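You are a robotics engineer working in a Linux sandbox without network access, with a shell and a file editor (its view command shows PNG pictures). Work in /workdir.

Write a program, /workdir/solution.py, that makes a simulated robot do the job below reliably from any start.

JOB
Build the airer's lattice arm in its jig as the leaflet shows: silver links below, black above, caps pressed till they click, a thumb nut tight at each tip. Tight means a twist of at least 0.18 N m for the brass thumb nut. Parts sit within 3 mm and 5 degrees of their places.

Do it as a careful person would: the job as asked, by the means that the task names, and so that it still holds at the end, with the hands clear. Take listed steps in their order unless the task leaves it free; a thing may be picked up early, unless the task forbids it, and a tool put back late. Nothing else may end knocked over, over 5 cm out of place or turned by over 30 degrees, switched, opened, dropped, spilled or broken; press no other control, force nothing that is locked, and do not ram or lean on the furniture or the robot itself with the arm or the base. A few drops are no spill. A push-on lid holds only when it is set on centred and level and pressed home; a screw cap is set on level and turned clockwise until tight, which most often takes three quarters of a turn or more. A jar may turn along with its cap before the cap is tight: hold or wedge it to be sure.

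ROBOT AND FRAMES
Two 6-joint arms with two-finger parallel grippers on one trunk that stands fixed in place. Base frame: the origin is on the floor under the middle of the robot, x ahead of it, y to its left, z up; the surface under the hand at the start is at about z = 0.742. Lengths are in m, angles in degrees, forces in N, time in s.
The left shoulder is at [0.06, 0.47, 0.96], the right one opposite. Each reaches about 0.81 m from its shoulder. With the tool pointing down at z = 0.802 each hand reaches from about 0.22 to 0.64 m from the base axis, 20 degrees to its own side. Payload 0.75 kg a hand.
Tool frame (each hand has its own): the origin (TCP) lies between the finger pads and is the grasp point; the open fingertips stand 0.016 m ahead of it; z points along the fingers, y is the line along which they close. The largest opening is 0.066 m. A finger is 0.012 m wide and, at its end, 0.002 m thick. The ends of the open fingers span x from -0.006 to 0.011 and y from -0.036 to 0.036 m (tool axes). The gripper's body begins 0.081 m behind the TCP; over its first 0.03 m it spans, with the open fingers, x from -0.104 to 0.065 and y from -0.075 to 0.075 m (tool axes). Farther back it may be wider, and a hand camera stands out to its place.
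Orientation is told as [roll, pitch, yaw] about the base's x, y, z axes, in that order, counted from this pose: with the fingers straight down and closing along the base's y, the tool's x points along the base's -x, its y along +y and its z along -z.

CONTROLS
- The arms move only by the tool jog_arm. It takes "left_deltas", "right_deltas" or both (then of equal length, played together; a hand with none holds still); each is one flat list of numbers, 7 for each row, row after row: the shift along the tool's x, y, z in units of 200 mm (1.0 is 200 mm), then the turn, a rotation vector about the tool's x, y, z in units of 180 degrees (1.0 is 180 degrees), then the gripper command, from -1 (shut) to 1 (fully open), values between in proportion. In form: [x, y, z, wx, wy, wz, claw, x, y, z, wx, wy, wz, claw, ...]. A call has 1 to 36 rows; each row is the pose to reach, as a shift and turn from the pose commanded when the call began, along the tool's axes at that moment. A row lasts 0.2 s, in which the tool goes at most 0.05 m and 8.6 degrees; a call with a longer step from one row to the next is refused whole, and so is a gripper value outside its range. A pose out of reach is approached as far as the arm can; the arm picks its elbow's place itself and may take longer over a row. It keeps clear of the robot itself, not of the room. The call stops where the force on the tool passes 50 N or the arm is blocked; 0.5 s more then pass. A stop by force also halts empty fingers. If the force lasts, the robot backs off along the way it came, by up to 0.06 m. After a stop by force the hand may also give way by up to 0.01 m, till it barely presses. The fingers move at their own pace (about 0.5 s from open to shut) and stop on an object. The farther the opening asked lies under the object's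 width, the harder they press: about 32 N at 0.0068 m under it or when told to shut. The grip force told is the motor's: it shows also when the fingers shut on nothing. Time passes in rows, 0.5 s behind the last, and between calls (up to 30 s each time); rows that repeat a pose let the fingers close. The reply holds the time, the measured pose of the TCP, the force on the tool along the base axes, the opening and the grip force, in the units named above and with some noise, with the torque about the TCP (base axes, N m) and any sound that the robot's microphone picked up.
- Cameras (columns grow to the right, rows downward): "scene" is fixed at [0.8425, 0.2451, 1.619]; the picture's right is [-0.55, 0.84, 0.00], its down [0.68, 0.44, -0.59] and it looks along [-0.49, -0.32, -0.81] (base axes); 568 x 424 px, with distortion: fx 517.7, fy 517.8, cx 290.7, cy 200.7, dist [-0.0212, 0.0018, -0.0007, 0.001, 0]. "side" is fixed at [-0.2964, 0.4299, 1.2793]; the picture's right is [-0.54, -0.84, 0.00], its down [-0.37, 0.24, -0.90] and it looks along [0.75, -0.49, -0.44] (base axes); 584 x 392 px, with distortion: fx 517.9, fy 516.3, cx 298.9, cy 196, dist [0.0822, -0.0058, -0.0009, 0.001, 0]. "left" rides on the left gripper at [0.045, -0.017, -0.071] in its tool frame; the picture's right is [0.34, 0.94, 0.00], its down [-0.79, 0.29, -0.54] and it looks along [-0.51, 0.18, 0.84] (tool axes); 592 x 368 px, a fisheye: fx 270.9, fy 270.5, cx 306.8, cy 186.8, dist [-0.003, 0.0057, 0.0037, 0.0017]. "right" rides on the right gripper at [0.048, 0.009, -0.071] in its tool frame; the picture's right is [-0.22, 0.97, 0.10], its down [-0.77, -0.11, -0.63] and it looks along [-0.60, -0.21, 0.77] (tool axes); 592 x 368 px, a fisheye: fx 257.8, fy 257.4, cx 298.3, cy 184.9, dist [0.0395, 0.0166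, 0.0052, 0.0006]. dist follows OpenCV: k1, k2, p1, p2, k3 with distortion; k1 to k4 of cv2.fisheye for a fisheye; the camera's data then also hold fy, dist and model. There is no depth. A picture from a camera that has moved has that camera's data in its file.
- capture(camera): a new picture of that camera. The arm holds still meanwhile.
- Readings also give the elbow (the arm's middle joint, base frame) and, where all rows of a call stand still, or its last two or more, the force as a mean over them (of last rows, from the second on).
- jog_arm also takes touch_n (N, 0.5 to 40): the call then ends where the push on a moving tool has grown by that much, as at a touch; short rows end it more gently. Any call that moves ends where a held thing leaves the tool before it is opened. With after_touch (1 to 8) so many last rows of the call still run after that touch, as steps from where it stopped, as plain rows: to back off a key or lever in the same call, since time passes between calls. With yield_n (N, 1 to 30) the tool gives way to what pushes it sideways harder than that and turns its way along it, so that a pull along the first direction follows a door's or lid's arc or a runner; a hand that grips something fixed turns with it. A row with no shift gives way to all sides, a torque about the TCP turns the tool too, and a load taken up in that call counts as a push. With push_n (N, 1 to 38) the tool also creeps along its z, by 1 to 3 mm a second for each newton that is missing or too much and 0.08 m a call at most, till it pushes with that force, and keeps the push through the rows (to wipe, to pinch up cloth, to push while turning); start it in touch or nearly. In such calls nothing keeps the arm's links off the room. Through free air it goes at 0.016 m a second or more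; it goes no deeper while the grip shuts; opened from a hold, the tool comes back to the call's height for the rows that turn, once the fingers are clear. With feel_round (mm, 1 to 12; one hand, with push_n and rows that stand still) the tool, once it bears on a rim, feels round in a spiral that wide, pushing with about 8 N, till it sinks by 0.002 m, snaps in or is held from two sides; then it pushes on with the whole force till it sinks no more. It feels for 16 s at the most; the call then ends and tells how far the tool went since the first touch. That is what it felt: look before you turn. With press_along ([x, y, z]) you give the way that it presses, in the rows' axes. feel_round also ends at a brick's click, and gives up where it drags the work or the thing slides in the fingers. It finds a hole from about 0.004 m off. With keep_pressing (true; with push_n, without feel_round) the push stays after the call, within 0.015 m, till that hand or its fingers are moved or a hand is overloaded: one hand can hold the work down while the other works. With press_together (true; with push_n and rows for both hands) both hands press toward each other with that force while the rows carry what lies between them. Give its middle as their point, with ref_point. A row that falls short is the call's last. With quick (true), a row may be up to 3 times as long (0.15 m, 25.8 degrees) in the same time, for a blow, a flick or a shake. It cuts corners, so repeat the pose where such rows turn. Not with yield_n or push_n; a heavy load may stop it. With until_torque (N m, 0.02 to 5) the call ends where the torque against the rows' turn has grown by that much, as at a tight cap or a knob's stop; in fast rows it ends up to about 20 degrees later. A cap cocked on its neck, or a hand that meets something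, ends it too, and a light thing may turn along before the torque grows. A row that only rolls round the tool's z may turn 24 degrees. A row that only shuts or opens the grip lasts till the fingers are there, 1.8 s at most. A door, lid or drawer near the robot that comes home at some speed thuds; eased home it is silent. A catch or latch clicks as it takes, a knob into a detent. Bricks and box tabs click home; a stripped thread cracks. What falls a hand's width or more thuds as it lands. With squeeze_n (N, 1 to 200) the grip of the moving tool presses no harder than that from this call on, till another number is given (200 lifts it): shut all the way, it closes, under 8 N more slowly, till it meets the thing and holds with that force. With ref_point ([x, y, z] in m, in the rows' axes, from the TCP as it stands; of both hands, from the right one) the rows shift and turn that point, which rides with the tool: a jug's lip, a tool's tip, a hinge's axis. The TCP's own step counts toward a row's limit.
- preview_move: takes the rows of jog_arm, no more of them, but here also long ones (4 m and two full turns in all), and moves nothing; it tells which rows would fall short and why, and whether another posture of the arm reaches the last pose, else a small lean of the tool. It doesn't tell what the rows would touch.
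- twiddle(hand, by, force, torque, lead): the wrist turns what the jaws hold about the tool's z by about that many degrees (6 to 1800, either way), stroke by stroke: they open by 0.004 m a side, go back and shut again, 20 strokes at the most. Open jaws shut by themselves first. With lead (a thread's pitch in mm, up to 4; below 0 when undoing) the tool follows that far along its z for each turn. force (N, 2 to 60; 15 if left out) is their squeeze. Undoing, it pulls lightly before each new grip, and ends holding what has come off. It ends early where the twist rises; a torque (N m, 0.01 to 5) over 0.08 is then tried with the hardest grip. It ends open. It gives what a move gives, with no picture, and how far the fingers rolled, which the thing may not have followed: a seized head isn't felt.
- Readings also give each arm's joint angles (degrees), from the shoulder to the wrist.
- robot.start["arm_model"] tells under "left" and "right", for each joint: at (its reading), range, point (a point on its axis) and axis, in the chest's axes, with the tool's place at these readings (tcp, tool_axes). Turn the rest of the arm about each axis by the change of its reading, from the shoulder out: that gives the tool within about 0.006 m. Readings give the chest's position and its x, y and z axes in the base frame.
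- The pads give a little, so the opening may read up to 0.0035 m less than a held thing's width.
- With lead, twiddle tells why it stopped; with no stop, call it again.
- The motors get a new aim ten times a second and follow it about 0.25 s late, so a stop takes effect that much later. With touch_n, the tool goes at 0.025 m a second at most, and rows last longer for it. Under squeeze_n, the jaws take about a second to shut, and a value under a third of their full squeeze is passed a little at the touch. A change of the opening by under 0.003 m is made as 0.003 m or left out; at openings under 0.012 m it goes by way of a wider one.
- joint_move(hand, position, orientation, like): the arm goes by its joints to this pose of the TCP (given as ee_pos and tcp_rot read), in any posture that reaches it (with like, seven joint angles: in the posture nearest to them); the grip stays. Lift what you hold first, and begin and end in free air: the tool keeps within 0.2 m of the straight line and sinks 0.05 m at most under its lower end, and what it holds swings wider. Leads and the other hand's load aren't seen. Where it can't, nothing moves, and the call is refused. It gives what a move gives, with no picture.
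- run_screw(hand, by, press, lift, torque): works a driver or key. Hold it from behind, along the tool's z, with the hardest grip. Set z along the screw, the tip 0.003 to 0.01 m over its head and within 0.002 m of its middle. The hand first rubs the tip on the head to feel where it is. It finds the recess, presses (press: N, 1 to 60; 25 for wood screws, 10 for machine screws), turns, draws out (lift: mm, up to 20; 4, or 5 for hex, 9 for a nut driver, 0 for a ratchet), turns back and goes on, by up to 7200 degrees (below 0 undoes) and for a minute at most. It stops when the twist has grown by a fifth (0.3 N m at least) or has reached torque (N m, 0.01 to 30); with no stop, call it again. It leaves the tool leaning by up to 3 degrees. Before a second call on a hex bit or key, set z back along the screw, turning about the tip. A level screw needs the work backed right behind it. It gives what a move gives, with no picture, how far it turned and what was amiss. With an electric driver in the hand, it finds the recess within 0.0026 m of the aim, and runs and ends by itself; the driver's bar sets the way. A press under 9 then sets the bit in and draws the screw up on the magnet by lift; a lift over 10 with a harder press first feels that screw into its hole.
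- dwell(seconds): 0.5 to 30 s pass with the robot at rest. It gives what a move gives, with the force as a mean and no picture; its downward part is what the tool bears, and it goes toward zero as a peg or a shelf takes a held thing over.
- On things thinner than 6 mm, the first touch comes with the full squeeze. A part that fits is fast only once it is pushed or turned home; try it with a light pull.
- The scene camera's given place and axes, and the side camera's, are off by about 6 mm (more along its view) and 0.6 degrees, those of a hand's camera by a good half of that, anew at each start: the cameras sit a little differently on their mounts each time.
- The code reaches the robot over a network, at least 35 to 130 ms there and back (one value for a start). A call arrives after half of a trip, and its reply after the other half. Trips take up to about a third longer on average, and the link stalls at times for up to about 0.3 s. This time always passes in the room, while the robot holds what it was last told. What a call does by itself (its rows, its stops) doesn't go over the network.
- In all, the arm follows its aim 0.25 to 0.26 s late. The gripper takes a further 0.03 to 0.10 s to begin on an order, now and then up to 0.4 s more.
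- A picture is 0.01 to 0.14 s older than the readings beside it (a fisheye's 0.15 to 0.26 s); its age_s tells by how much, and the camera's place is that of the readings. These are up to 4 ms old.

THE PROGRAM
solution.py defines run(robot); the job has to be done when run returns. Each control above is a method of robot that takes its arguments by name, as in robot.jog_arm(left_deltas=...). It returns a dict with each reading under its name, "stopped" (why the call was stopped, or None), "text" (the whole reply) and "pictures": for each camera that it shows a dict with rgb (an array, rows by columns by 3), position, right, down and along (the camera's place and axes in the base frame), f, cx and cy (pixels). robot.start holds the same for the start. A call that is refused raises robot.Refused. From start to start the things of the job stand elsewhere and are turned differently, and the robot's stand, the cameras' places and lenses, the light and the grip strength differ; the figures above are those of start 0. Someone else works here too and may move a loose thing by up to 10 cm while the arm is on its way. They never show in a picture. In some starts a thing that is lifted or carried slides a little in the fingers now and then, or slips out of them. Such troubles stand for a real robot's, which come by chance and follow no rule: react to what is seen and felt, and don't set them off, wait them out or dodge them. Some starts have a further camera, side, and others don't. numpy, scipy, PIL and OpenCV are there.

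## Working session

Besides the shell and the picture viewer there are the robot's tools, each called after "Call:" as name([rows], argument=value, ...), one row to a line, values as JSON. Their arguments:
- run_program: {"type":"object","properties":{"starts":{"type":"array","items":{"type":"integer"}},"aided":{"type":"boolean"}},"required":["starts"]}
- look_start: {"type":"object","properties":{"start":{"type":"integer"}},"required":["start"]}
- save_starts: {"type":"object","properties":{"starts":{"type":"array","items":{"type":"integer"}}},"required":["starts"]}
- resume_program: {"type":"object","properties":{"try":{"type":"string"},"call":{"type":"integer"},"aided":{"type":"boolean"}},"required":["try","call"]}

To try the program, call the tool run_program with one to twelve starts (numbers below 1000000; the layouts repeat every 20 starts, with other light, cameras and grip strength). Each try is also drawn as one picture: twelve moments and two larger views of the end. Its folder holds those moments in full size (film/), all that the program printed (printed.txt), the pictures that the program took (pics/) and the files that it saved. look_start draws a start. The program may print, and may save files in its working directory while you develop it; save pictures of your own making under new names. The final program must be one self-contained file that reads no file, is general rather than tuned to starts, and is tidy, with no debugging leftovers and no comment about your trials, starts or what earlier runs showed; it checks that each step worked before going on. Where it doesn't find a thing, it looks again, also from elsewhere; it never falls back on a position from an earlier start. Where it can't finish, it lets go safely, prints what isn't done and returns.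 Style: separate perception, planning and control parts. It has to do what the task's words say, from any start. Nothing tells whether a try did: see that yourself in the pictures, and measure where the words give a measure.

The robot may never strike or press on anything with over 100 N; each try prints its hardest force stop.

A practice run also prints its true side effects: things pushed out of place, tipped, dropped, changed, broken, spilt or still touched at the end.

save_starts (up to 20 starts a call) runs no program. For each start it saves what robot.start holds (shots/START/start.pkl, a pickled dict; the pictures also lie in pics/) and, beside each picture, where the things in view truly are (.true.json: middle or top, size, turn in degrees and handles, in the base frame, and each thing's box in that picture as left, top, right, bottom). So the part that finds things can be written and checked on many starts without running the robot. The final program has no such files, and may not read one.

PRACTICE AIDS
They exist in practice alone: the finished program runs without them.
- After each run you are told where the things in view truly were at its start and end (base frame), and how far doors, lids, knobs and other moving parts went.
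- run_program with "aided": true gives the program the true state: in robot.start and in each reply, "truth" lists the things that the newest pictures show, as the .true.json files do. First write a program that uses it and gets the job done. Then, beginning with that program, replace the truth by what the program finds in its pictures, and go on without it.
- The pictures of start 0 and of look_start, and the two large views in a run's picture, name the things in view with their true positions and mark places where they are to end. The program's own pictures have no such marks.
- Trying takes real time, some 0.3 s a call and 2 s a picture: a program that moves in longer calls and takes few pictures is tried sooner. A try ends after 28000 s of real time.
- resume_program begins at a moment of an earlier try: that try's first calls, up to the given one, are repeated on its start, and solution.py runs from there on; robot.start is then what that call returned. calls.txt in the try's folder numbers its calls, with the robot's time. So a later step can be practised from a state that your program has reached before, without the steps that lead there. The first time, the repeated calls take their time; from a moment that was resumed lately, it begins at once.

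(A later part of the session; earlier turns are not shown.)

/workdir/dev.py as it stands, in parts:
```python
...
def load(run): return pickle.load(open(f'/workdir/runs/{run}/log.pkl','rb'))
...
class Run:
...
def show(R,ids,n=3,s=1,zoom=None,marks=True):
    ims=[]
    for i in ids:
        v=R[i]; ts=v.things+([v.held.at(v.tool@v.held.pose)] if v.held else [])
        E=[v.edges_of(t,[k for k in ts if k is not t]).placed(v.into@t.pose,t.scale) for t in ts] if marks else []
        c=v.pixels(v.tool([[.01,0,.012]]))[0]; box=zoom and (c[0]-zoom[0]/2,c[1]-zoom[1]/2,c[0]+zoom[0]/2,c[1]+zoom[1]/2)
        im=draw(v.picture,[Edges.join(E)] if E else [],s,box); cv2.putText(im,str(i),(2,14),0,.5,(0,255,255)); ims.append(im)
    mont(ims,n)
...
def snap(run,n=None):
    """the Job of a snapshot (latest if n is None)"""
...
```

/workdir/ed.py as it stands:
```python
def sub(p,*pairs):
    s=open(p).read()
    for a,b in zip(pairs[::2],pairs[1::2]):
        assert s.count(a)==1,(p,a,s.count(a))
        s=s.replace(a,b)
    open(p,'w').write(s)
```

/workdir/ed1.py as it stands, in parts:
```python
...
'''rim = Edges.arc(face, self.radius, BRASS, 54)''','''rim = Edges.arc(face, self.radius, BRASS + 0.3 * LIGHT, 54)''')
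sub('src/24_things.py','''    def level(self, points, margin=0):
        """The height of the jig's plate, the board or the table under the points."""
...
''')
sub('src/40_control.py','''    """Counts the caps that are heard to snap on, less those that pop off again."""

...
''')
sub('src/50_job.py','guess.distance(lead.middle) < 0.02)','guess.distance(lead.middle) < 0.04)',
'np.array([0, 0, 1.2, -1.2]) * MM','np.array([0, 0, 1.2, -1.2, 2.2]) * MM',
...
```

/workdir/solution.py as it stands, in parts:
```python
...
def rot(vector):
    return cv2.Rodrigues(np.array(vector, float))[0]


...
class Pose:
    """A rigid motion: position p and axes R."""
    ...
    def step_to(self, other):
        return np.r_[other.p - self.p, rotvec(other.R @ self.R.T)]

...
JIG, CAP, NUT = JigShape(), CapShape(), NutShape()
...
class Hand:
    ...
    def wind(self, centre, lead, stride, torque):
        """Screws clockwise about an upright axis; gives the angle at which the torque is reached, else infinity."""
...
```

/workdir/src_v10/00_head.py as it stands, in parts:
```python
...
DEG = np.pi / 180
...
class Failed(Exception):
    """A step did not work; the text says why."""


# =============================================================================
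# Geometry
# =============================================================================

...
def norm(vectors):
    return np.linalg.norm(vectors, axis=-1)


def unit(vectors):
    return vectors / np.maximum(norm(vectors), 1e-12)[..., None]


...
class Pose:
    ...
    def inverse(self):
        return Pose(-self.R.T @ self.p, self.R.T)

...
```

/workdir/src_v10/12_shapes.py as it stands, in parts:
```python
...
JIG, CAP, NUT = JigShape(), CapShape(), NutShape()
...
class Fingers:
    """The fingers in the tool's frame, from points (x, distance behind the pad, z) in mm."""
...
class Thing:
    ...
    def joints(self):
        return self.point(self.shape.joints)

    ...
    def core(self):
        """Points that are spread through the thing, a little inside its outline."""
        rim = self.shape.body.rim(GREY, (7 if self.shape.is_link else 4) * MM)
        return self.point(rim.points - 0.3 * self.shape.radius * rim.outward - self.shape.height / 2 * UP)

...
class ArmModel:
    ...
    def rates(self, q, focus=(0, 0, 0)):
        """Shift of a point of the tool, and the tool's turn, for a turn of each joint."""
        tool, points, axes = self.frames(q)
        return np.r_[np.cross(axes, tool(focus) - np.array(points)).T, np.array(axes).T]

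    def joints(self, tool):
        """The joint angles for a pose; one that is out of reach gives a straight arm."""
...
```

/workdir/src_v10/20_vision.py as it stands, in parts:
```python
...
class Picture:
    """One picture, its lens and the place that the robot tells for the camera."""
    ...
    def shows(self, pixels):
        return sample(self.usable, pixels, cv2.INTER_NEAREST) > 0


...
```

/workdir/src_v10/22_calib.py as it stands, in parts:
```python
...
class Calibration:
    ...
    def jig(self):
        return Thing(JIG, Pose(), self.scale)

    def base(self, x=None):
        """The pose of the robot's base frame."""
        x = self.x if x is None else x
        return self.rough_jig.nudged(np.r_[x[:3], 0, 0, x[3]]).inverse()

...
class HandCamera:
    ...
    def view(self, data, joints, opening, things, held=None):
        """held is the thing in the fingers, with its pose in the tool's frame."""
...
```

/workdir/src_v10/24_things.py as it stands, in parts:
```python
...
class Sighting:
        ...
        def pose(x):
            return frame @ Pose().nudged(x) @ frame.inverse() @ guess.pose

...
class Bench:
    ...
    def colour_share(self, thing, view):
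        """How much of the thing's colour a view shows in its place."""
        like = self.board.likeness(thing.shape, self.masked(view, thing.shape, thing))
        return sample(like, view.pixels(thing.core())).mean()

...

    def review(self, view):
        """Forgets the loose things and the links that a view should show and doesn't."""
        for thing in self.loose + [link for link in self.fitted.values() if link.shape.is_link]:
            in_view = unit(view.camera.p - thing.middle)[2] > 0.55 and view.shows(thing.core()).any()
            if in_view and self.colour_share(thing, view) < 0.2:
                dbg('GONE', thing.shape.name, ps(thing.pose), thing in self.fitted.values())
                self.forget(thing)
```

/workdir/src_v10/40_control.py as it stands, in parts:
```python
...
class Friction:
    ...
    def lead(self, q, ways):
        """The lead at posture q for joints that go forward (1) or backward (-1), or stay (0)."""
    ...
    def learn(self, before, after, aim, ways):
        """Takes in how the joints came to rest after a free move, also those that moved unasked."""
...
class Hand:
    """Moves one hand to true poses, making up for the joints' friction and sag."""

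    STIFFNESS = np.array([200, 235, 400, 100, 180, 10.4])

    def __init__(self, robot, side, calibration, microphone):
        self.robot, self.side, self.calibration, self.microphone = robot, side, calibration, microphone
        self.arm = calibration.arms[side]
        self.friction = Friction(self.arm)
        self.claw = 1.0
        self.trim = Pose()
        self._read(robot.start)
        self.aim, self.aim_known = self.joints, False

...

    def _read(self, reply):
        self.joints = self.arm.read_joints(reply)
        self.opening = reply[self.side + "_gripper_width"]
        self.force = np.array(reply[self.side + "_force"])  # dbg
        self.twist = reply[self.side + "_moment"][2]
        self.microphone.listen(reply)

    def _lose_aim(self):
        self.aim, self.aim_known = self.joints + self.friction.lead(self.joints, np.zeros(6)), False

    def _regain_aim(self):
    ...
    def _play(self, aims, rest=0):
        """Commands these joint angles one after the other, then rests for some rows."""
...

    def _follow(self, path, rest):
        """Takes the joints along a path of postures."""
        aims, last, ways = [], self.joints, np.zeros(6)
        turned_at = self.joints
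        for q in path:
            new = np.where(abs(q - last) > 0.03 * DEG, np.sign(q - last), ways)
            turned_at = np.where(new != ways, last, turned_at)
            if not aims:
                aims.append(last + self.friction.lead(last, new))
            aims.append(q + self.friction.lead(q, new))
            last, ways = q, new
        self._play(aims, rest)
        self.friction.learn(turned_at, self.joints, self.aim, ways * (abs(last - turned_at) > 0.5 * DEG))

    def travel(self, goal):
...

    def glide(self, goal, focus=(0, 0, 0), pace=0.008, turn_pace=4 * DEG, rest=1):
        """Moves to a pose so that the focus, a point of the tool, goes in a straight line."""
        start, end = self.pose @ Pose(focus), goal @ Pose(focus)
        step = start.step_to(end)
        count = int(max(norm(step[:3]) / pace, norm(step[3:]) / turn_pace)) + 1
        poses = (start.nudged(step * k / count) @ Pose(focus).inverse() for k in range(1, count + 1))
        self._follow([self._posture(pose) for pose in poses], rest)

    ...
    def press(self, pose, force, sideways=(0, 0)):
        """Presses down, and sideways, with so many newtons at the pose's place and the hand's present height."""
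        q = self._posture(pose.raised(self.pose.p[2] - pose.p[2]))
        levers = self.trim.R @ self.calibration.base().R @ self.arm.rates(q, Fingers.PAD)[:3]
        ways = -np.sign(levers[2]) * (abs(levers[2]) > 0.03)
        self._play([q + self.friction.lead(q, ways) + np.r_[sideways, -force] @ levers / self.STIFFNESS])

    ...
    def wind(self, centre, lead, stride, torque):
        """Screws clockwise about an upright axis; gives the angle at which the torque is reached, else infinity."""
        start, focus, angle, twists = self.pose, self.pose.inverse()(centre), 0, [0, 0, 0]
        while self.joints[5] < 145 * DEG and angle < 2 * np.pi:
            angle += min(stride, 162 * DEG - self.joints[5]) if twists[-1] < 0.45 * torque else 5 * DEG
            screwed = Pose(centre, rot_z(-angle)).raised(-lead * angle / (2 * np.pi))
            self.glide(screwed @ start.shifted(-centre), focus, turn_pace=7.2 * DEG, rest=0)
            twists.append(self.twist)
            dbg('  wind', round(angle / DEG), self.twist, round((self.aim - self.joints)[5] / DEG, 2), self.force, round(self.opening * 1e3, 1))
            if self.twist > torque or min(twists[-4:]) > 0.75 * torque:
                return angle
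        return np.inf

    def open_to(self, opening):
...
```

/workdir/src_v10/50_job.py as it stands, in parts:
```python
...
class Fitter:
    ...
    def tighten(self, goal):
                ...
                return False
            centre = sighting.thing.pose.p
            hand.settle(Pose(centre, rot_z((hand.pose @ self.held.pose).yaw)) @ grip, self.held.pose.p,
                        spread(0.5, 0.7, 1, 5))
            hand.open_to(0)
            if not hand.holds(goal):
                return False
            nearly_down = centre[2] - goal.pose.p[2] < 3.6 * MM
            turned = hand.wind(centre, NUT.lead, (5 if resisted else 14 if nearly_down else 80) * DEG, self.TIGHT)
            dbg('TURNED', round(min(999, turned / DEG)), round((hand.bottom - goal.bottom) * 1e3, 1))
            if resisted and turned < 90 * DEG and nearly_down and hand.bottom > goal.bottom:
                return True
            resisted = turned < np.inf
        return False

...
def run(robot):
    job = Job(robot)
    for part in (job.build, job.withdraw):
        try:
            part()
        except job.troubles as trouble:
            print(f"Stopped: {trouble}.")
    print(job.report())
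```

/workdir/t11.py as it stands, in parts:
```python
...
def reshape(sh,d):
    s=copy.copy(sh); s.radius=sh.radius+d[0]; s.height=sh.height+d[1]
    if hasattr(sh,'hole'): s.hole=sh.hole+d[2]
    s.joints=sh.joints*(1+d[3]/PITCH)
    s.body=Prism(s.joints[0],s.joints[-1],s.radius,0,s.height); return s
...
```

```bash
cd /workdir && grep -n "class Picture" -A32 src/*.py | cut -d- -f3-; grep -n "class HandCamera" -A85 src/22_calib.py | cut -d- -f2-; cat runs/051_start116/pics/1062_right.json; python - <<'EOF'
from dev import *
show(Run('028_start40'),[13,16,30],3,.9)
EOF
```

```text
src/20_vision.py:5:class Picture:
    """One picture, its lens and the place that the robot tells for the camera."""

    def __init__(self, data, white=(1, 1, 1)):
        self.focal = np.array([data["f"], data.get("fy", data["f"])])
        self.centre = np.array([data["cx"], data["cy"]])
        self.fisheye = data.get("model") == "fisheye"
        self.dist = np.array(data.get("dist", np.zeros(5)), float)
        u, _, vt = np.linalg.svd(np.c_[data["right"], data["down"], data["along"]])
        self.told = Pose(data["position"], u @ vt)
        self.rgb = cv2.GaussianBlur(np.asarray(data["rgb"], np.float32), (0, 0), 0.7) / np.float32(white)
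        self.white = white  # dbg
        self.usable = np.zeros(self.rgb.shape[:2], np.uint8)
        self.usable[3:-3, 3:-3] = 1
        if self.fisheye:
            self._cut_dark_corners()

    def _cut_dark_corners(self):
        rows, columns = np.indices(self.usable.shape)
        radius = np.hypot(columns - self.centre[0], rows - self.centre[1])
        lit = radius[self.rgb.max(2) > 20]
        if lit.size:
            self.usable[radius > np.percentile(lit, 99.9) - 5] = 0

    def project(self, points):
        """Pixels of points that are given in the camera's frame."""
        xy, z = points[..., :2], points[..., 2]
        if self.fisheye:
            off_axis = np.maximum(norm(xy), 1e-9)
            angle = np.arctan2(off_axis, z)
            bend = np.polyval(np.r_[self.dist[::-1], 1], np.minimum(angle, 1.5) ** 2)
            flat = xy * (angle * bend / off_axis)[..., None]
        else:
181:class HandCamera:
    """Turns a hand camera's pictures into views, and calibrates itself on the way."""

    MOUNT_SPREAD = np.r_[2 * MM, 2 * MM, 5 * MM, [0.35 * DEG] * 3]
    FULL_OPENING = 0.066

    def __init__(self, side, start, calibration):
        self.side, self.calibration = side, calibration
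        calibration.lenses[side] = Picture(start["pictures"][side])
        self.told_mount = calibration.arms[side].read_pose(start).inverse() @ calibration.lenses[side].told
        calibration.mounts[side] = self.told_mount
        self.finger_pictures = []
        self.whites = []

    def view(self, data, joints, opening, things, held=None):
        """held is the thing in the fingers, with its pose in the tool's frame."""
        if opening > self.FULL_OPENING - 0.5 * MM and len(self.finger_pictures) < 5:
            self.finger_pictures.append((Picture(data), Fingers.edges(opening)))
            self._fit_mount()
        mount = self.calibration.mounts[self.side]
        picture = Picture(data, np.median(self.whites, 0) if self.whites else (1, 1, 1))
        for hull in Fingers.hulls(opening):
            picture.cover(mount.inverse()(hull))
        if held:
            things = [*things, Thing(held.shape, self.calibration.tool(self.side, joints) @ held.pose, held.scale)]
        sighted = self._sight_jig(picture, joints, things, 0) or self._sight_jig(picture, joints, things, 6 * MM)
        self.saw_jig = sighted is not None  # dbg
        camera = sighted or self.calibration.tool(self.side, joints) @ mount
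        view = View(picture, camera, camera @ mount.inverse())
        if sighted and len(self.whites) < 6:
            self._note_white(View(Picture(data), camera), view)
        return view

    def _fit_mount(self):
        """Finds the camera's place on the hand from the outlines of the open fingers."""
        steps = np.arange(-7, 7.1) * MM
        shifts = grid(steps, steps, 2.2 * steps)
        support = 0
        for picture, edges in self.finger_pictures[-3:]:
            seen = edges[::2].placed(self.told_mount.inverse())
            support = support + edge_support(picture, seen, seen.points - shifts[:, None], 3)

        def model(x):
            into = (self.told_mount @ Pose().nudged(x)).inverse()
            return [(picture, edges.placed(into)) for picture, edges in self.finger_pictures]

        fit = Fit(model, self.MOUNT_SPREAD, (4, 2), np.r_[shifts[np.argmax(support)], 0, 0, 0])
        self.calibration.mounts[self.side] = self.told_mount @ Pose().nudged(fit.x)
        self.calibration.refit()

    def _sight_jig(self, picture, joints, things, slide):
        """The camera's pose by the jig's outlines, or None if too little of them shows."""
        expected, covariance = self.calibration.expect(self.side, joints, slide)

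        def scaled(pose):
            return Pose(pose.p * self.calibration.scale, pose.R)

        def visible(step):
            return View(picture, scaled(expected.nudged(step))).edges_of(self.calibration.jig, things)

        step, stages = np.zeros(6), [(4, 2)]
        least_count, least_share = (90, 0.8) if slide else (40, 0.6)
        doubt = np.sqrt(np.trace(covariance[3:, 3:]) + np.trace(covariance[:3, :3]) / expected.p[2] ** 2)
        if doubt > 0.8 * DEG and len(visible(step)) > least_count:
            edges = visible(step)
            nudge = best_nudge(View(picture, expected), edges[::len(edges) // 120 + 1], expected.p, covariance)
            step, stages = -np.r_[rot(-nudge[3:]) @ nudge[:3], nudge[3:]], [(8, 5), (3, 2)]
        for reaches in stages:
            edges = visible(step)
            if len(edges) < least_count:
                return None
            fit = Fit(lambda x: [(picture, edges.placed(expected.nudged(x).inverse()))], covariance, reaches, step)
            step = fit.x
        self.fit = fit  # dbg
        if fit.share < least_share or step @ np.linalg.solve(covariance, step) > 60:
            return None
        unpulled = np.linalg.solve(fit.information + 1e-3 * np.linalg.inv(covariance),
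                                   np.linalg.solve(fit.covariance, step))
        if slide:
            dbg('JIG SLID', step[:3] * 1e3, step[3:] / DEG)
            self.calibration.loosen(slide)
        self.calibration.add(self.side, joints, expected.nudged(unpulled), fit.information)
        return scaled(expected.nudged(step))

    def _note_white(self, raw, view):
        """Notes the colour cast, which shows on the jig's white stripes."""
{"position": [0.455, -0.0209, 0.9826], "right": [0.9964, -0.0706, 0.0457], "down": [-0.084, -0.8647, 0.4951], "along": [0.0046, -0.4972, -0.8676], "f": 262.7, "cx": 305.7, "cy": 190.5, "fy": 262.3, "dist": [0.0073, 0.0154, 0.0012, 0.0023], "model": "fisheye", "age_s": 0.189}
```

View /workdir/v/a.png

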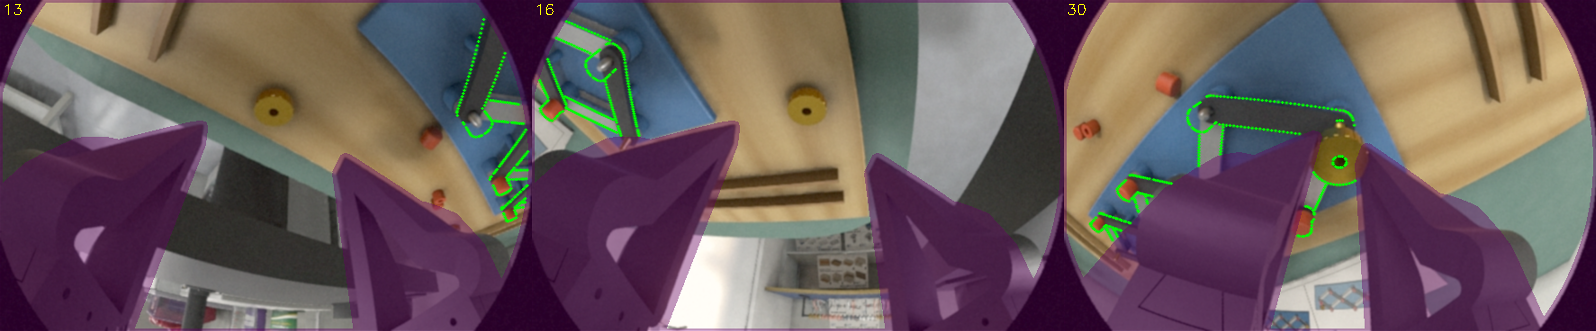

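```bash
cd /workdir && python - <<'EOF'
from ed import sub
sub('src/00_head.py','''    """A step did not work; the text says why."""
''','''    """A step did not work; the text says why."""


class Spoilt(Exception):
    """Trying again would only do harm; the text says why."""
''')
sub('src/24_things.py','''    def review(self, view):
        """Forgets the loose things and the links that a view should show and doesn't."""
        for thing in self.loose + [link for link in self.fitted.values() if link.shape.is_link]:
            in_view = unit(view.camera.p - thing.middle)[2] > 0.55 and view.shows(thing.core()).any()
            if in_view and self.colour_share(thing, view) < 0.2:
''','''    def _is_absent(self, thing, view):
        """Whether a view should show the thing and doesn't."""
        in_view = unit(view.camera.p - thing.middle)[2] > 0.55 and view.shows(thing.core()).any()
        return in_view and self.colour_share(thing, view) < 0.2

    def review(self, view):
        """Makes sure that the capped arm is still in its place, and forgets loose things and links that are not."""
        if sum(self._is_absent(cap, view) for cap in self.fitted.values() if cap.shape is CAP) > 2:
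            raise Spoilt("the arm has come out of the jig")
        for thing in self.loose + [link for link in self.fitted.values() if link.shape.is_link]:
            if self._is_absent(thing, view):
''')
sub('src/40_control.py',
'''    STIFFNESS = np.array([200, 235, 400, 100, 180, 10.4])
''','''    STIFFNESS = np.array([200, 235, 400, 100, 180, 10.4])
    WINDING_PUSH = 2.5
''',
'''    def _read(self, reply):
''','''    def _levers(self, q):
        """Torque on each joint for a force on the pads along x, y and z."""
        return self.trim.R @ self.calibration.base().R @ self.arm.rates(q, Fingers.PAD)[:3]

    def _read(self, reply):
''',
'''    def _lose_aim(self):
        self.aim, self.aim_known = self.joints + self.friction.lead(self.joints, np.zeros(6)), False
''','''    def _resting_aim(self):
        return self.joints + self.friction.lead(self.joints, np.zeros(6))

    def _lose_aim(self):
        self.aim, self.aim_known = self._resting_aim(), False
''',
'''    def _follow(self, path, rest):
        """Takes the joints along a path of postures."""
''','''    def _follow(self, path, rest, push=0):
        """Takes the joints along a path of postures, freely or pushing down with so many newtons."""
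''',
'''        self._play(aims, rest)
        self.friction.learn(turned_at, self.joints, self.aim, ways * (abs(last - turned_at) > 0.5 * DEG))
''','''        self._play(np.array(aims) - push * self._levers(last)[2] / self.STIFFNESS, rest)
        if not push:
            self.friction.learn(turned_at, self.joints, self.aim, ways * (abs(last - turned_at) > 0.5 * DEG))
''',
'''turn_pace=4 * DEG, rest=1):''','''turn_pace=4 * DEG, rest=1, push=0):''',
'''for pose in poses], rest)''','''for pose in poses], rest, push)''',
'''        levers = self.trim.R @ self.calibration.base().R @ self.arm.rates(q, Fingers.PAD)[:3]
        ways''','''        levers = self._levers(q)
        ways''',
'''        """Screws clockwise about an upright axis; gives the angle at which the torque is reached, else infinity."""
        start, focus, angle, twists = self.pose, self.pose.inverse()(centre), 0, [0, 0, 0]
        while self.joints[5] < 145 * DEG and angle < 2 * np.pi:
''','''        """Screws clockwise about an upright axis; gives the angle at which the torque is reached, else infinity.

        A light push all the while keeps the hand from lifting the work out of the jig.
        """
        start, focus = self.pose, self.pose.inverse()(centre)
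        angle, twists, reached = 0, [0, 0, 0], False
        while not reached and self.joints[5] < 145 * DEG and angle < 2 * np.pi:
''',
'''turn_pace=7.2 * DEG, rest=0)''','''turn_pace=7.2 * DEG, rest=0, push=self.WINDING_PUSH)''',
'''            if self.twist > torque or min(twists[-4:]) > 0.75 * torque:
                return angle
        return np.inf
''','''            reached = self.twist > torque or min(twists[-4:]) > 0.75 * torque
        self._play([self._resting_aim()])
        return angle if reached else np.inf
''')
sub('src/50_job.py','14 if nearly_down else 80)','14 if nearly_down else 28)',
'''        except job.troubles as trouble:
            print(f"Stopped''','''        except (Spoilt, *job.troubles) as trouble:
            print(f"Stopped''')
EOF
cat > t103.py <<'EOF'
from dev import *
from PIL import Image
for n in (959,962,1062,1158,1166,1226,1290):
    J=snap('052_start116'); B=J.bench; B.loose=[]; C=J.rig.cameras['right']; A=J.rig.calibration.arms['right']
    d=json.load(open(f'runs/051_start116/pics/{n}_right.json')); d['rgb']=np.array(Image.open(f'runs/051_start116/pics/{n}_right.png').convert('RGB'))
    q=A.joints(Picture(d).told@C.told_mount.inverse()); v=C.view(d,q,.066,B.things)
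    caps=[c for c in B.fitted.values() if c.shape is CAP]
    print(n,C.saw_jig,[round(float(B.colour_share(c,v)),2) for c in caps if unit(v.camera.p-c.middle)[2]>.55 and v.shows(c.core()).any()],sum(B._is_absent(c,v) for c in caps))
EOF
python t103.py
cat > t104.py <<'EOF'
from dev import *
run=sys.argv[1]; J=snap(run); R=Run(run); B=J.bench; worst=[]
seats=[c for c in B.fitted.values() if c.shape is CAP]
for i in sorted(R.K):
    raw=[t for t in R.K[i]['things'] if t[0]=='cap' and any(norm(t[1]-c.pose.p)<1e-4 for c in seats)]
    if len(raw)<3: continue
    v=R[i]; B.loose=v.things; B.fitted={}
    worst.append((int(sum(B._is_absent(t,v) for t in v.things if t.shape is CAP and any(norm(t.pose.p-c.pose.p)<1e-4 for c in seats))),i))
print(run,len(worst),sorted(worst)[-3:])
EOF
nproc; ls -d runs/020_* runs/023_* runs/036_* runs/052_* | cut -d/ -f2 | timeout 400 xargs -P 4 -n 1 python t104.py 2>&1 | tail -30
```

```text
959 True [] 0
962 False [] 0
1062 True [0.0, 0.0] 2
1158 True [0.0, 0.0, 0.0, 0.29, 0.39] 3
1166 True [0.0, 0.0, 0.0, 0.3, 0.38] 3
1226 True [0.0, 0.0, 0.87, 0.07, 0.0] 4
1290 True [0.0, 0.0, 0.0, 0.0, 0.13] 5
2
020_start12 0 []
020_start10 44 [(0, 1231), (0, 1261), (0, 1294)]
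020_start13 0 []
020_start11 40 [(0, 1535), (0, 1543), (0, 1545)]
020_start16 45 [(0, 1133), (0, 1162), (0, 1203)]
020_start35 44 [(0, 1167), (0, 1181), (0, 1213)]
020_start6 43 [(0, 1038), (0, 1065), (0, 1093)]
020_start7 48 [(0, 1081), (0, 1109), (0, 1145)]
020_start8 51 [(0, 1099), (0, 1132), (0, 1161)]
020_start9 45 [(0, 1072), (0, 1087), (0, 1114)]
020_start14 255 [(0, 2076), (0, 2091), (0, 2107)]
023_start11 49 [(0, 1112), (0, 1144), (0, 1173)]
020_start15 337 [(0, 2705), (0, 2735), (1, 1914)]
023_start13 49 [(0, 1100), (0, 1115), (0, 1148)]
023_start14 44 [(0, 1231), (0, 1262), (0, 1292)]
023_start12 112 [(0, 1467), (0, 1470), (0, 1489)]
023_start15 49 [(0, 1243), (0, 1256), (0, 1291)]
023_start17 45 [(0, 1096), (0, 1131), (0, 1163)]
023_start18 49 [(0, 1114), (0, 1126), (0, 1154)]
023_start40 0 []
023_start19 42 [(0, 1046), (0, 1059), (0, 1089)]
023_start41 0 []
023_start42 47 [(0, 1181), (0, 1208), (0, 1240)]
023_start43 43 [(0, 1053), (0, 1082), (0, 1110)]
036_start48 46 [(0, 1159), (0, 1188), (0, 1216)]
036_start50 44 [(0, 1076), (0, 1105), (0, 1136)]
036_start55 51 [(0, 1166), (0, 1177), (0, 1210)]
036_start54 57 [(0, 1465), (0, 1480), (0, 1489)]
052_start116 62 [(0, 1210), (0, 1237), (0, 1247)]
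```

```bash
cd /workdir && python - <<'EOF'
from ed import sub
sub('src/24_things.py','if cap.shape is CAP) > 2:','if cap.shape is CAP) > 1:')
EOF
cat > t105.py <<'EOF'
from dev import *
J=snap('052_start116'); L=load('052_start116'); h=J.rig.hands['right']; r=L[1150][2]
class Fake:
    def jog_arm(s,right_deltas):
        d=np.reshape(right_deltas,(-1,7)); prev=Pose(); worst=0
        for x in d:
            p=Pose(x[:3]*.2,rot(x[3:6]*np.pi)); worst=max(worst,norm(prev.step_to(p)[3:])/DEG); prev=p
        s.cmd=s.cmd@prev; c=h.arm.joints(s.cmd); print(len(d),'rows, worst turn %.1f'%worst,'lead',(c-h.joints)/DEG)
        s.q=np.r_[h.joints[:5],c[5]]; return r
h._read(r); h._lose_aim(); h.aim_known=True; F=h.robot=Fake(); F.cmd=h.arm.pose(h.aim)
rd=h._read
def _read(x): rd(x); h.joints=F.q
h._read=_read
print(h.wind(h.pose((.0035,0,.019)),NUT.lead,28*DEG,.32))
EOF
python t105.py; ./mk.sh dev; wc -l solution.py
```

```text
5 rows, worst turn 7.0 lead [-0.    0.11 -0.85  0.13 -0.   28.04]
5 rows, worst turn 7.0 lead [ 0.22  0.36 -1.34  0.09  0.06 28.09]
5 rows, worst turn 7.0 lead [ 0.23  0.66 -1.92 -0.13  0.33 28.06]
5 rows, worst turn 7.0 lead [ 0.19  0.93 -2.47 -0.29  0.53 28.02]
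5 rows, worst turn 7.0 lead [-0.06  1.13 -2.85 -0.47  0.72 27.98]
5 rows, worst turn 7.0 lead [-0.18  1.2  -2.96 -0.61  0.86 27.95]
5 rows, worst turn 7.0 lead [-0.45  1.12 -2.78 -0.7   0.91 27.93]
5 rows, worst turn 7.0 lead [-0.54  0.91 -2.36 -0.7   0.86 27.94]
5 rows, worst turn 7.0 lead [-0.57  0.64 -1.79 -0.63  0.72 27.96]
5 rows, worst turn 7.1 lead [-0.55  0.36 -1.21 -0.48  0.52 27.99]
5 rows, worst turn 7.1 lead [-0.48  0.14 -0.75 -0.31  0.31 28.03]
1 rows, worst turn 1.2 lead [-0.11 -0.97 -0.35  0.07  0.03 -0.22]
inf
2574 solution.py
```

Call:
run_program(starts=[101,102,103,104,105,106,107,108])

```text
start 101: the program ran to its end; ended at 1762 s after 1306 calls; force stops 0; side effects: none; picture: runs/054_start101/film.png
truly, at the start (base frame, m): long silver link middle [0.532, 0.322, 0.78], turned 112.0 degrees; long silver link middle [0.472, 0.326, 0.78], turned 109.0 degrees; short silver link middle [0.403, 0.317, 0.781], turned -90.0 degrees; short silver link middle [0.372, 0.309, 0.781], turned 94.0 degrees; long black link middle [0.554, -0.282, 0.775], turned -99.0 degrees; long black link middle [0.511, -0.289, 0.775], turned -103.0 degrees; short black link middle [0.462, -0.286, 0.775], turned -91.0 degrees; short black link middle [0.415, -0.288, 0.775], turned 119.0 degrees; red pivot cap middle [0.326, 0.091, 0.754], turned 100.0 degrees; red pivot cap middle [0.374, 0.059, 0.765], turned 123.0 degrees; red pivot cap middle [0.368, -0.048, 0.765], turned -152.0 degrees; red pivot cap middle [0.361, -0.086, 0.765], turned -93.0 degrees; red pivot cap middle [0.409, 0.129, 0.765], turned -113.0 degrees; red pivot cap middle [0.377, 0.023, 0.765], turned -8.0 degrees; brass thumb nut middle [0.357, 0.227, 0.765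], turned 35.0 degrees; red pivot cap middle [0.414, -0.022, 0.765], turned 94.0 degrees
truly, at the end (base frame, m): long silver link middle [0.521, -0.041, 0.786], turned 134.0 degrees; long silver link middle [0.512, 0.076, 0.786], turned 134.0 degrees; short silver link middle [0.502, -0.128, 0.787], turned 133.0 degrees; short silver link middle [0.531, 0.164, 0.787], turned -47.0 degrees; long black link middle [0.513, 0.075, 0.786], turned -126.0 degrees; long black link middle [0.521, -0.04, 0.786], turned -126.0 degrees; short black link middle [0.482, 0.161, 0.786], turned -127.0 degrees; short black link middle [0.55, -0.126, 0.786], turned 53.0 degrees; red pivot cap middle [0.46, 0.13, 0.795], turned -21.0 degrees; red pivot cap middle [0.512, 0.076, 0.795], turned 136.0 degrees; red pivot cap middle [0.521, -0.041, 0.795], turned -154.0 degrees; red pivot cap middle [0.573, -0.095, 0.795], turned -93.0 degrees; red pivot cap middle [0.557, 0.136, 0.795], turned -101.0 degrees; red pivot cap middle [0.565, 0.021, 0.795], turned 8.0 degrees; brass thumb nut middle [0.505, 0.192, 0.794], turned 75.0 degrees; red pivot cap middle [0.468, 0.014, 0.795], turned 92.0 degrees
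869 the thumb nut does not lie as it was seen
The lattice arm is built: 8 links seated, 8 caps clicked, 2 thumb nuts tight.

start 102: the program ran to its end; ended at 1957 s after 1475 calls; force stops 0; side effects: none; picture: runs/054_start102/film.png
truly, at the start (base frame, m): long silver link middle [0.468, 0.298, 0.781], turned 96.0 degrees; long silver link middle [0.418, 0.304, 0.781], turned 102.0 degrees; short silver link middle [0.377, 0.279, 0.782], turned -87.0 degrees; short silver link middle [0.328, 0.292, 0.782], turned -81.0 degrees; long black link middle [0.531, -0.292, 0.776], turned 97.0 degrees; long black link middle [0.482, -0.3, 0.776], turned -79.0 degrees; short black link middle [0.442, -0.3, 0.776], turned -73.0 degrees; short black link middle [0.386, -0.313, 0.776], turned -72.0 degrees; red pivot cap middle [0.281, 0.11, 0.754], turned 18.0 degrees; red pivot cap middle [0.327, -0.014, 0.766], turned 125.0 degrees; red pivot cap middle [0.304, -0.075, 0.754], turned -56.0 degrees; red pivot cap middle [0.312, -0.146, 0.754], turned -21.0 degrees; red pivot cap middle [0.331, 0.072, 0.766], turned 74.0 degrees; red pivot cap middle [0.351, -0.001, 0.766], turned 75.0 degrees; brass thumb nut middle [0.3, 0.191, 0.766], turned -30.0 degrees; red pivot cap middle [0.345, -0.036, 0.766], turned -73.0 degrees
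truly, at the end (base frame, m): long silver link middle [0.487, -0.06, 0.787], turned 136.0 degrees; long silver link middle [0.475, 0.058, 0.787], turned 136.0 degrees; short silver link middle [0.49, 0.15, 0.789], turned -45.0 degrees; short silver link middle [0.472, -0.151, 0.789], turned 135.0 degrees; long black link middle [0.475, 0.058, 0.788], turned 56.0 degrees; long black link middle [0.487, -0.06, 0.788], turned -124.0 degrees; short black link middle [0.44, 0.145, 0.788], turned -124.0 degrees; short black link middle [0.52, -0.146, 0.788], turned 56.0 degrees; red pivot cap middle [0.518, 0.123, 0.797], turned -58.0 degrees; red pivot cap middle [0.53, 0.004, 0.797], turned 73.0 degrees; red pivot cap middle [0.487, -0.06, 0.797], turned -48.0 degrees; red pivot cap middle [0.444, -0.124, 0.797], turned 14.0 degrees; red pivot cap middle [0.419, 0.113, 0.797], turned -14.0 degrees; red pivot cap middle [0.475, 0.058, 0.797], turned 142.0 degrees; brass thumb nut middle [0.462, 0.177, 0.796], turned -109.0 degrees; red pivot cap middle [0.431, -0.006, 0.797], turned -69.0 degrees
The lattice arm is built: 8 links seated, 8 caps clicked, 2 thumb nuts tight.

start 103: the program ran to its end; ended at 1697 s after 1250 calls; force stops 0; side effects: none; picture: runs/054_start103/film.png
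truly, at the start (base frame, m): long silver link middle [0.525, 0.284, 0.769], turned 94.0 degrees; long silver link middle [0.479, 0.279, 0.769], turned 81.0 degrees; short silver link middle [0.434, 0.291, 0.77], turned 74.0 degrees; short silver link middle [0.366, 0.298, 0.77], turned -96.0 degrees; long black link middle [0.456, -0.334, 0.764], turned 67.0 degrees; long black link middle [0.403, -0.324, 0.764], turned 86.0 degrees; short black link middle [0.35, -0.321, 0.764], turned -76.0 degrees; short black link middle [0.309, -0.314, 0.764], turned -95.0 degrees; red pivot cap middle [0.32, 0.077, 0.755], turned -86.0 degrees; red pivot cap middle [0.296, 0.017, 0.755], turned -150.0 degrees; red pivot cap middle [0.291, -0.036, 0.755], turned 9.0 degrees; red pivot cap middle [0.261, -0.189, 0.744], turned 98.0 degrees; red pivot cap middle [0.38, 0.086, 0.755], turned 101.0 degrees; red pivot cap middle [0.351, 0.059, 0.755], turned -11.0 degrees; brass thumb nut middle [0.353, 0.128, 0.755], turned -86.0 degrees; red pivot cap middle [0.348, -0.094, 0.755], turned -150.0 degrees
truly, at the end (base frame, m): long silver link middle [0.465, 0.033, 0.774], turned 124.0 degrees; long silver link middle [0.455, -0.077, 0.774], turned 124.0 degrees; short silver link middle [0.497, 0.113, 0.776], turned -57.0 degrees; short silver link middle [0.423, -0.157, 0.776], turned 123.0 degrees; long black link middle [0.466, 0.033, 0.775], turned 44.0 degrees; long black link middle [0.455, -0.077, 0.775], turned 44.0 degrees; short black link middle [0.47, -0.162, 0.775], turned 44.0 degrees; short black link middle [0.451, 0.118, 0.775], turned 43.0 degrees; red pivot cap middle [0.425, 0.093, 0.783], turned 5.0 degrees; red pivot cap middle [0.506, -0.026,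 0.783], turned 179.0 degrees; red pivot cap middle [0.414, -0.017, 0.783], turned 5.0 degrees; red pivot cap middle [0.403, -0.127, 0.783], turned 150.0 degrees; red pivot cap middle [0.517, 0.083, 0.783], turned 114.0 degrees; red pivot cap middle [0.465, 0.033, 0.783], turned -12.0 degrees; brass thumb nut middle [0.477, 0.143, 0.782], turned 14.0 degrees; red pivot cap middle [0.455, -0.077, 0.783], turned -167.0 degrees
53 the left hand was stopped: stopped in row 7 (left hand): the held thing left the tool; the commanded pose is now the measured one
The lattice arm is built: 8 links seated, 8 caps clicked, 2 thumb nuts tight.

start 104: the program ran to its end; ended at 1722 s after 1316 calls; force stops 0; side effects: none; picture: runs/054_start104/film.png
truly, at the start (base frame, m): long silver link middle [0.495, 0.275, 0.763], turned 111.0 degrees; long silver link middle [0.443, 0.289, 0.763], turned 102.0 degrees; short silver link middle [0.372, 0.281, 0.764], turned 96.0 degrees; short silver link middle [0.328, 0.273, 0.764], turned -104.0 degrees; long black link middle [0.528, -0.353, 0.758], turned -90.0 degrees; long black link middle [0.478, -0.355, 0.758], turned -92.0 degrees; short black link middle [0.43, -0.356, 0.758], turned -104.0 degrees; short black link middle [0.384, -0.359, 0.758], turned -108.0 degrees; red pivot cap middle [0.316, 0.102, 0.748], turned 18.0 degrees; red pivot cap middle [0.328, -0.033, 0.748], turned 159.0 degrees; red pivot cap middle [0.34, -0.076, 0.748], turned -8.0 degrees; red pivot cap middle [0.315, -0.181, 0.737], turned 113.0 degrees; red pivot cap middle [0.35, 0.088, 0.748], turned 104.0 degrees; red pivot cap middle [0.377, -0.035, 0.748], turned 83.0 degrees; brass thumb nut middle [0.354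, 0.155, 0.748], turned -38.0 degrees; red pivot cap middle [0.371, -0.077, 0.748], turned -50.0 degrees
truly, at the end (base frame, m): long silver link middle [0.482, 0.021, 0.769], turned 134.0 degrees; long silver link middle [0.49, -0.095, 0.769], turned 134.0 degrees; short silver link middle [0.472, -0.183, 0.77], turned 133.0 degrees; short silver link middle [0.5, 0.109, 0.77], turned -47.0 degrees; long black link middle [0.482, 0.02, 0.769], turned -126.0 degrees; long black link middle [0.49, -0.095, 0.769], turned -126.0 degrees; short black link middle [0.452, 0.106, 0.769], turned -127.0 degrees; short black link middle [0.52, -0.181, 0.769], turned -127.0 degrees; red pivot cap middle [0.526, 0.081, 0.778], turned 29.0 degrees; red pivot cap middle [0.482, 0.021, 0.778], turned -168.0 degrees; red pivot cap middle [0.438, -0.041, 0.778], turned -20.0 degrees; red pivot cap middle [0.543, -0.15, 0.778], turned 162.0 degrees; red pivot cap middle [0.43, 0.075, 0.778], turned 35.0 degrees; red pivot cap middle [0.534, -0.034, 0.778], turned 80.0 degrees; brass thumb nut middle [0.474, 0.136, 0.777], turned -61.0 degrees; red pivot cap middle [0.49, -0.095, 0.778], turned -55.0 degrees
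The lattice arm is built: 8 links seated, 8 caps clicked, 2 thumb nuts tight.

start 105: the program ran to its end; ended at 1782 s after 1312 calls; force stops 0; side effects: none; picture: runs/054_start105/film.png
truly, at the start (base frame, m): long silver link middle [0.546, 0.312, 0.778], turned -102.0 degrees; long silver link middle [0.495, 0.325, 0.778], turned -117.0 degrees; short silver link middle [0.457, 0.327, 0.779], turned 63.0 degrees; short silver link middle [0.415, 0.327, 0.779], turned -112.0 degrees; long black link middle [0.503, -0.286, 0.773], turned -95.0 degrees; long black link middle [0.456, -0.287, 0.773], turned 86.0 degrees; short black link middle [0.412, -0.284, 0.773], turned 89.0 degrees; short black link middle [0.361, -0.276, 0.773], turned 90.0 degrees; red pivot cap middle [0.361, 0.101, 0.763], turned 120.0 degrees; red pivot cap middle [0.371, 0.058, 0.763], turned 75.0 degrees; red pivot cap middle [0.387, 0.023, 0.763], turned -26.0 degrees; red pivot cap middle [0.344, -0.112, 0.763], turned -137.0 degrees; red pivot cap middle [0.421, 0.112, 0.763], turned -164.0 degrees; red pivot cap middle [0.421, 0.062, 0.763], turned -31.0 degrees; brass thumb nut middle [0.418, 0.247, 0.763], turned -160.0 degrees; red pivot cap middle [0.409, -0.018, 0.763], turned -2.0 degrees
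truly, at the end (base frame, m): long silver link middle [0.504, -0.039, 0.783], turned -55.0 degrees; long silver link middle [0.513, 0.072, 0.783], turned 125.0 degrees; short silver link middle [0.543, 0.153, 0.784], turned -56.0 degrees; short silver link middle [0.473, -0.12, 0.784], turned 124.0 degrees; long black link middle [0.513, 0.072, 0.783], turned -135.0 degrees; long black link middle [0.504, -0.039, 0.783], turned -135.0 degrees; short black link middle [0.52, -0.124, 0.783], turned 46.0 degrees; short black link middle [0.497, 0.157, 0.783], turned -135.0 degrees; red pivot cap middle [0.471, 0.131, 0.792], turned -149.0 degrees; red pivot cap middle [0.555, 0.013, 0.792], turned 74.0 degrees; red pivot cap middle [0.462, 0.021, 0.792], turned -27.0 degrees; red pivot cap middle [0.453, -0.09, 0.792], turned -151.0 degrees; red pivot cap middle [0.564, 0.123, 0.792], turned -151.0 degrees; red pivot cap middle [0.513, 0.072, 0.792], turned -18.0 degrees; brass thumb nut middle [0.523, 0.183, 0.791], turned -138.0 degrees; red pivot cap middle [0.504, -0.039, 0.792], turned -20.0 degrees
304 the right hand was stopped: stopped in row 6 (right hand): the held thing left the tool; the commanded pose is now the measured one
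The lattice arm is built: 8 links seated, 8 caps clicked, 2 thumb nuts tight.

start 106: the program ran to its end; ended at 1755 s after 1337 calls; force stops 0; side effects: none; picture: runs/054_start106/film.png
truly, at the start (base frame, m): long silver link middle [0.464, 0.304, 0.772], turned 97.0 degrees; long silver link middle [0.393, 0.316, 0.772], turned 87.0 degrees; short silver link middle [0.358, 0.304, 0.773], turned -84.0 degrees; short silver link middle [0.321, 0.305, 0.773], turned 107.0 degrees; long black link middle [0.522, -0.313, 0.767], turned -76.0 degrees; long black link middle [0.471, -0.322, 0.767], turned -87.0 degrees; short black link middle [0.425, -0.329, 0.767], turned 107.0 degrees; short black link middle [0.378, -0.334, 0.767], turned -62.0 degrees; red pivot cap middle [0.268, 0.105, 0.747], turned -19.0 degrees; red pivot cap middle [0.282, -0.027, 0.747], turned -178.0 degrees; red pivot cap middle [0.329, -0.074, 0.758], turned -12.0 degrees; red pivot cap middle [0.339, -0.107, 0.758], turned -48.0 degrees; red pivot cap middle [0.34, 0.07, 0.758], turned -55.0 degrees; red pivot cap middle [0.327, -0.005, 0.758], turned -153.0 degrees; brass thumb nut middle [0.304, 0.158, 0.758], turned 4.0 degrees; red pivot cap middle [0.365, -0.06, 0.758], turned -50.0 degrees
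truly, at the end (base frame, m): long silver link middle [0.458, 0.051, 0.777], turned 136.0 degrees; long silver link middle [0.47, -0.058, 0.777], turned 136.0 degrees; short silver link middle [0.455, -0.142, 0.779], turned 135.0 degrees; short silver link middle [0.472, 0.134, 0.779], turned -45.0 degrees; long black link middle [0.458, 0.051, 0.778], turned -124.0 degrees; long black link middle [0.47, -0.058, 0.778], turned -124.0 degrees; short black link middle [0.426, 0.13, 0.778], turned -124.0 degrees; short black link middle [0.501, -0.137, 0.778], turned 56.0 degrees; red pivot cap middle [0.497, 0.109, 0.786], turned -86.0 degrees; red pivot cap middle [0.509, 0.001, 0.786], turned 156.0 degrees; red pivot cap middle [0.47, -0.058, 0.786], turned -32.0 degrees; red pivot cap middle [0.521, -0.107, 0.786], turned -51.0 degrees; red pivot cap middle [0.407, 0.1, 0.786], turned -120.0 degrees; red pivot cap middle [0.458, 0.051, 0.786], turned -135.0 degrees; brass thumb nut middle [0.446, 0.159, 0.785], turned -90.0 degrees; red pivot cap middle [0.418, -0.008, 0.786], turned -55.0 degrees
283 the right hand was stopped: stopped in row 7 (right hand): the held thing left the tool; the commanded pose is now the measured one
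478 the cap does not lie as it was seen
The lattice arm is built: 8 links seated, 8 caps clicked, 2 thumb nuts tight.

start 107: the program ran to its end; ended at 1807 s after 1356 calls; force stops 0; side effects: none; picture: runs/054_start107/film.png
truly, at the start (base frame, m): long silver link middle [0.504, 0.37, 0.767], turned 83.0 degrees; long silver link middle [0.451, 0.37, 0.767], turned 90.0 degrees; short silver link middle [0.393, 0.353, 0.768], turned 100.0 degrees; short silver link middle [0.35, 0.36, 0.768], turned 90.0 degrees; long black link middle [0.493, -0.236, 0.761], turned -84.0 degrees; long black link middle [0.445, -0.232, 0.761], turned -85.0 degrees; short black link middle [0.398, -0.229, 0.761], turned -60.0 degrees; short black link middle [0.353, -0.235, 0.761], turned 112.0 degrees; red pivot cap middle [0.298, 0.218, 0.741], turned -132.0 degrees; red pivot cap middle [0.313, 0.139, 0.752], turned -145.0 degrees; red pivot cap middle [0.295, 0.051, 0.741], turned -78.0 degrees; red pivot cap middle [0.347, -0.096, 0.752], turned -20.0 degrees; red pivot cap middle [0.363, 0.226, 0.752], turned -175.0 degrees; red pivot cap middle [0.375, 0.127, 0.752], turned -29.0 degrees; brass thumb nut middle [0.322, 0.255, 0.752], turned -117.0 degrees; red pivot cap middle [0.35, 0.014, 0.752], turned 111.0 degrees
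truly, at the end (base frame, m): long silver link middle [0.471, 0.124, 0.774], turned 130.0 degrees; long silver link middle [0.471, 0.004, 0.774], turned 130.0 degrees; short silver link middle [0.445, -0.087, 0.775], turned 129.0 degrees; short silver link middle [0.497, 0.214, 0.775], turned -51.0 degrees; long black link middle [0.471, 0.124, 0.774], turned -130.0 degrees; long black link middle [0.471, 0.004, 0.774], turned -130.0 degrees; short black link middle [0.496, -0.087, 0.774], turned -130.0 degrees; short black link middle [0.446, 0.215, 0.774], turned 49.0 degrees; red pivot cap middle [0.421, 0.185, 0.783], turned -98.0 degrees; red pivot cap middle [0.471, 0.124, 0.783], turned -17.0 degrees; red pivot cap middle [0.421, 0.064, 0.783], turned 165.0 degrees; red pivot cap middle [0.421, -0.056, 0.783], turned -19.0 degrees; red pivot cap middle [0.521, 0.184, 0.783], turned -68.0 degrees; red pivot cap middle [0.522, 0.064, 0.783], turned -30.0 degrees; brass thumb nut middle [0.472, 0.245, 0.782], turned 131.0 degrees; red pivot cap middle [0.471, 0.004, 0.783], turned 101.0 degrees
The lattice arm is built: 8 links seated, 8 caps clicked, 2 thumb nuts tight.

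start 108: the program ran to its end; ended at 1778 s after 1316 calls; force stops 0; side effects: none; picture: runs/054_start108/film.png
truly, at the start (base frame, m): long silver link middle [0.471, 0.304, 0.772], turned 103.0 degrees; long silver link middle [0.42, 0.285, 0.772], turned 100.0 degrees; short silver link middle [0.371, 0.279, 0.773], turned 90.0 degrees; short silver link middle [0.339, 0.282, 0.773], turned -89.0 degrees; long black link middle [0.549, -0.29, 0.767], turned -86.0 degrees; long black link middle [0.499, -0.3, 0.767], turned 90.0 degrees; short black link middle [0.448, -0.308, 0.767], turned 72.0 degrees; short black link middle [0.394, -0.315, 0.767], turned -107.0 degrees; red pivot cap middle [0.295, 0.044, 0.747], turned -154.0 degrees; red pivot cap middle [0.307, 0.008, 0.747], turned -4.0 degrees; red pivot cap middle [0.381, -0.072, 0.758], turned 160.0 degrees; red pivot cap middle [0.31, -0.067, 0.747], turned -173.0 degrees; red pivot cap middle [0.382, 0.08, 0.758], turned -177.0 degrees; red pivot cap middle [0.367, -0.013, 0.758], turned 110.0 degrees; brass thumb nut middle [0.313, 0.115, 0.758], turned 48.0 degrees; red pivot cap middle [0.363, -0.049, 0.758], turned 124.0 degrees
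truly, at the end (base frame, m): long silver link middle [0.497, -0.058, 0.778], turned 136.0 degrees; long silver link middle [0.484, 0.053, 0.778], turned 136.0 degrees; short silver link middle [0.497, 0.138, 0.779], turned -44.0 degrees; short silver link middle [0.483, -0.144, 0.779], turned 136.0 degrees; long black link middle [0.484, 0.053, 0.779], turned -123.0 degrees; long black link middle [0.497, -0.058, 0.779], turned 56.0 degrees; short black link middle [0.451, 0.133, 0.778], turned -124.0 degrees; short black link middle [0.529, -0.139, 0.778], turned -125.0 degrees; red pivot cap middle [0.431, 0.103, 0.787], turned 86.0 degrees; red pivot cap middle [0.484, 0.053, 0.787], turned -49.0 degrees; red pivot cap middle [0.549, -0.109, 0.787], turned 159.0 degrees; red pivot cap middle [0.497, -0.058, 0.787], turned -160.0 degrees; red pivot cap middle [0.523, 0.113, 0.787], turned 153.0 degrees; red pivot cap middle [0.536, 0.003, 0.787], turned 110.0 degrees; brass thumb nut middle [0.471, 0.163, 0.786], turned -102.0 degrees; red pivot cap middle [0.444, -0.008, 0.787], turned 122.0 degrees
The lattice arm is built: 8 links seated, 8 caps clicked, 2 thumb nuts tight.
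```

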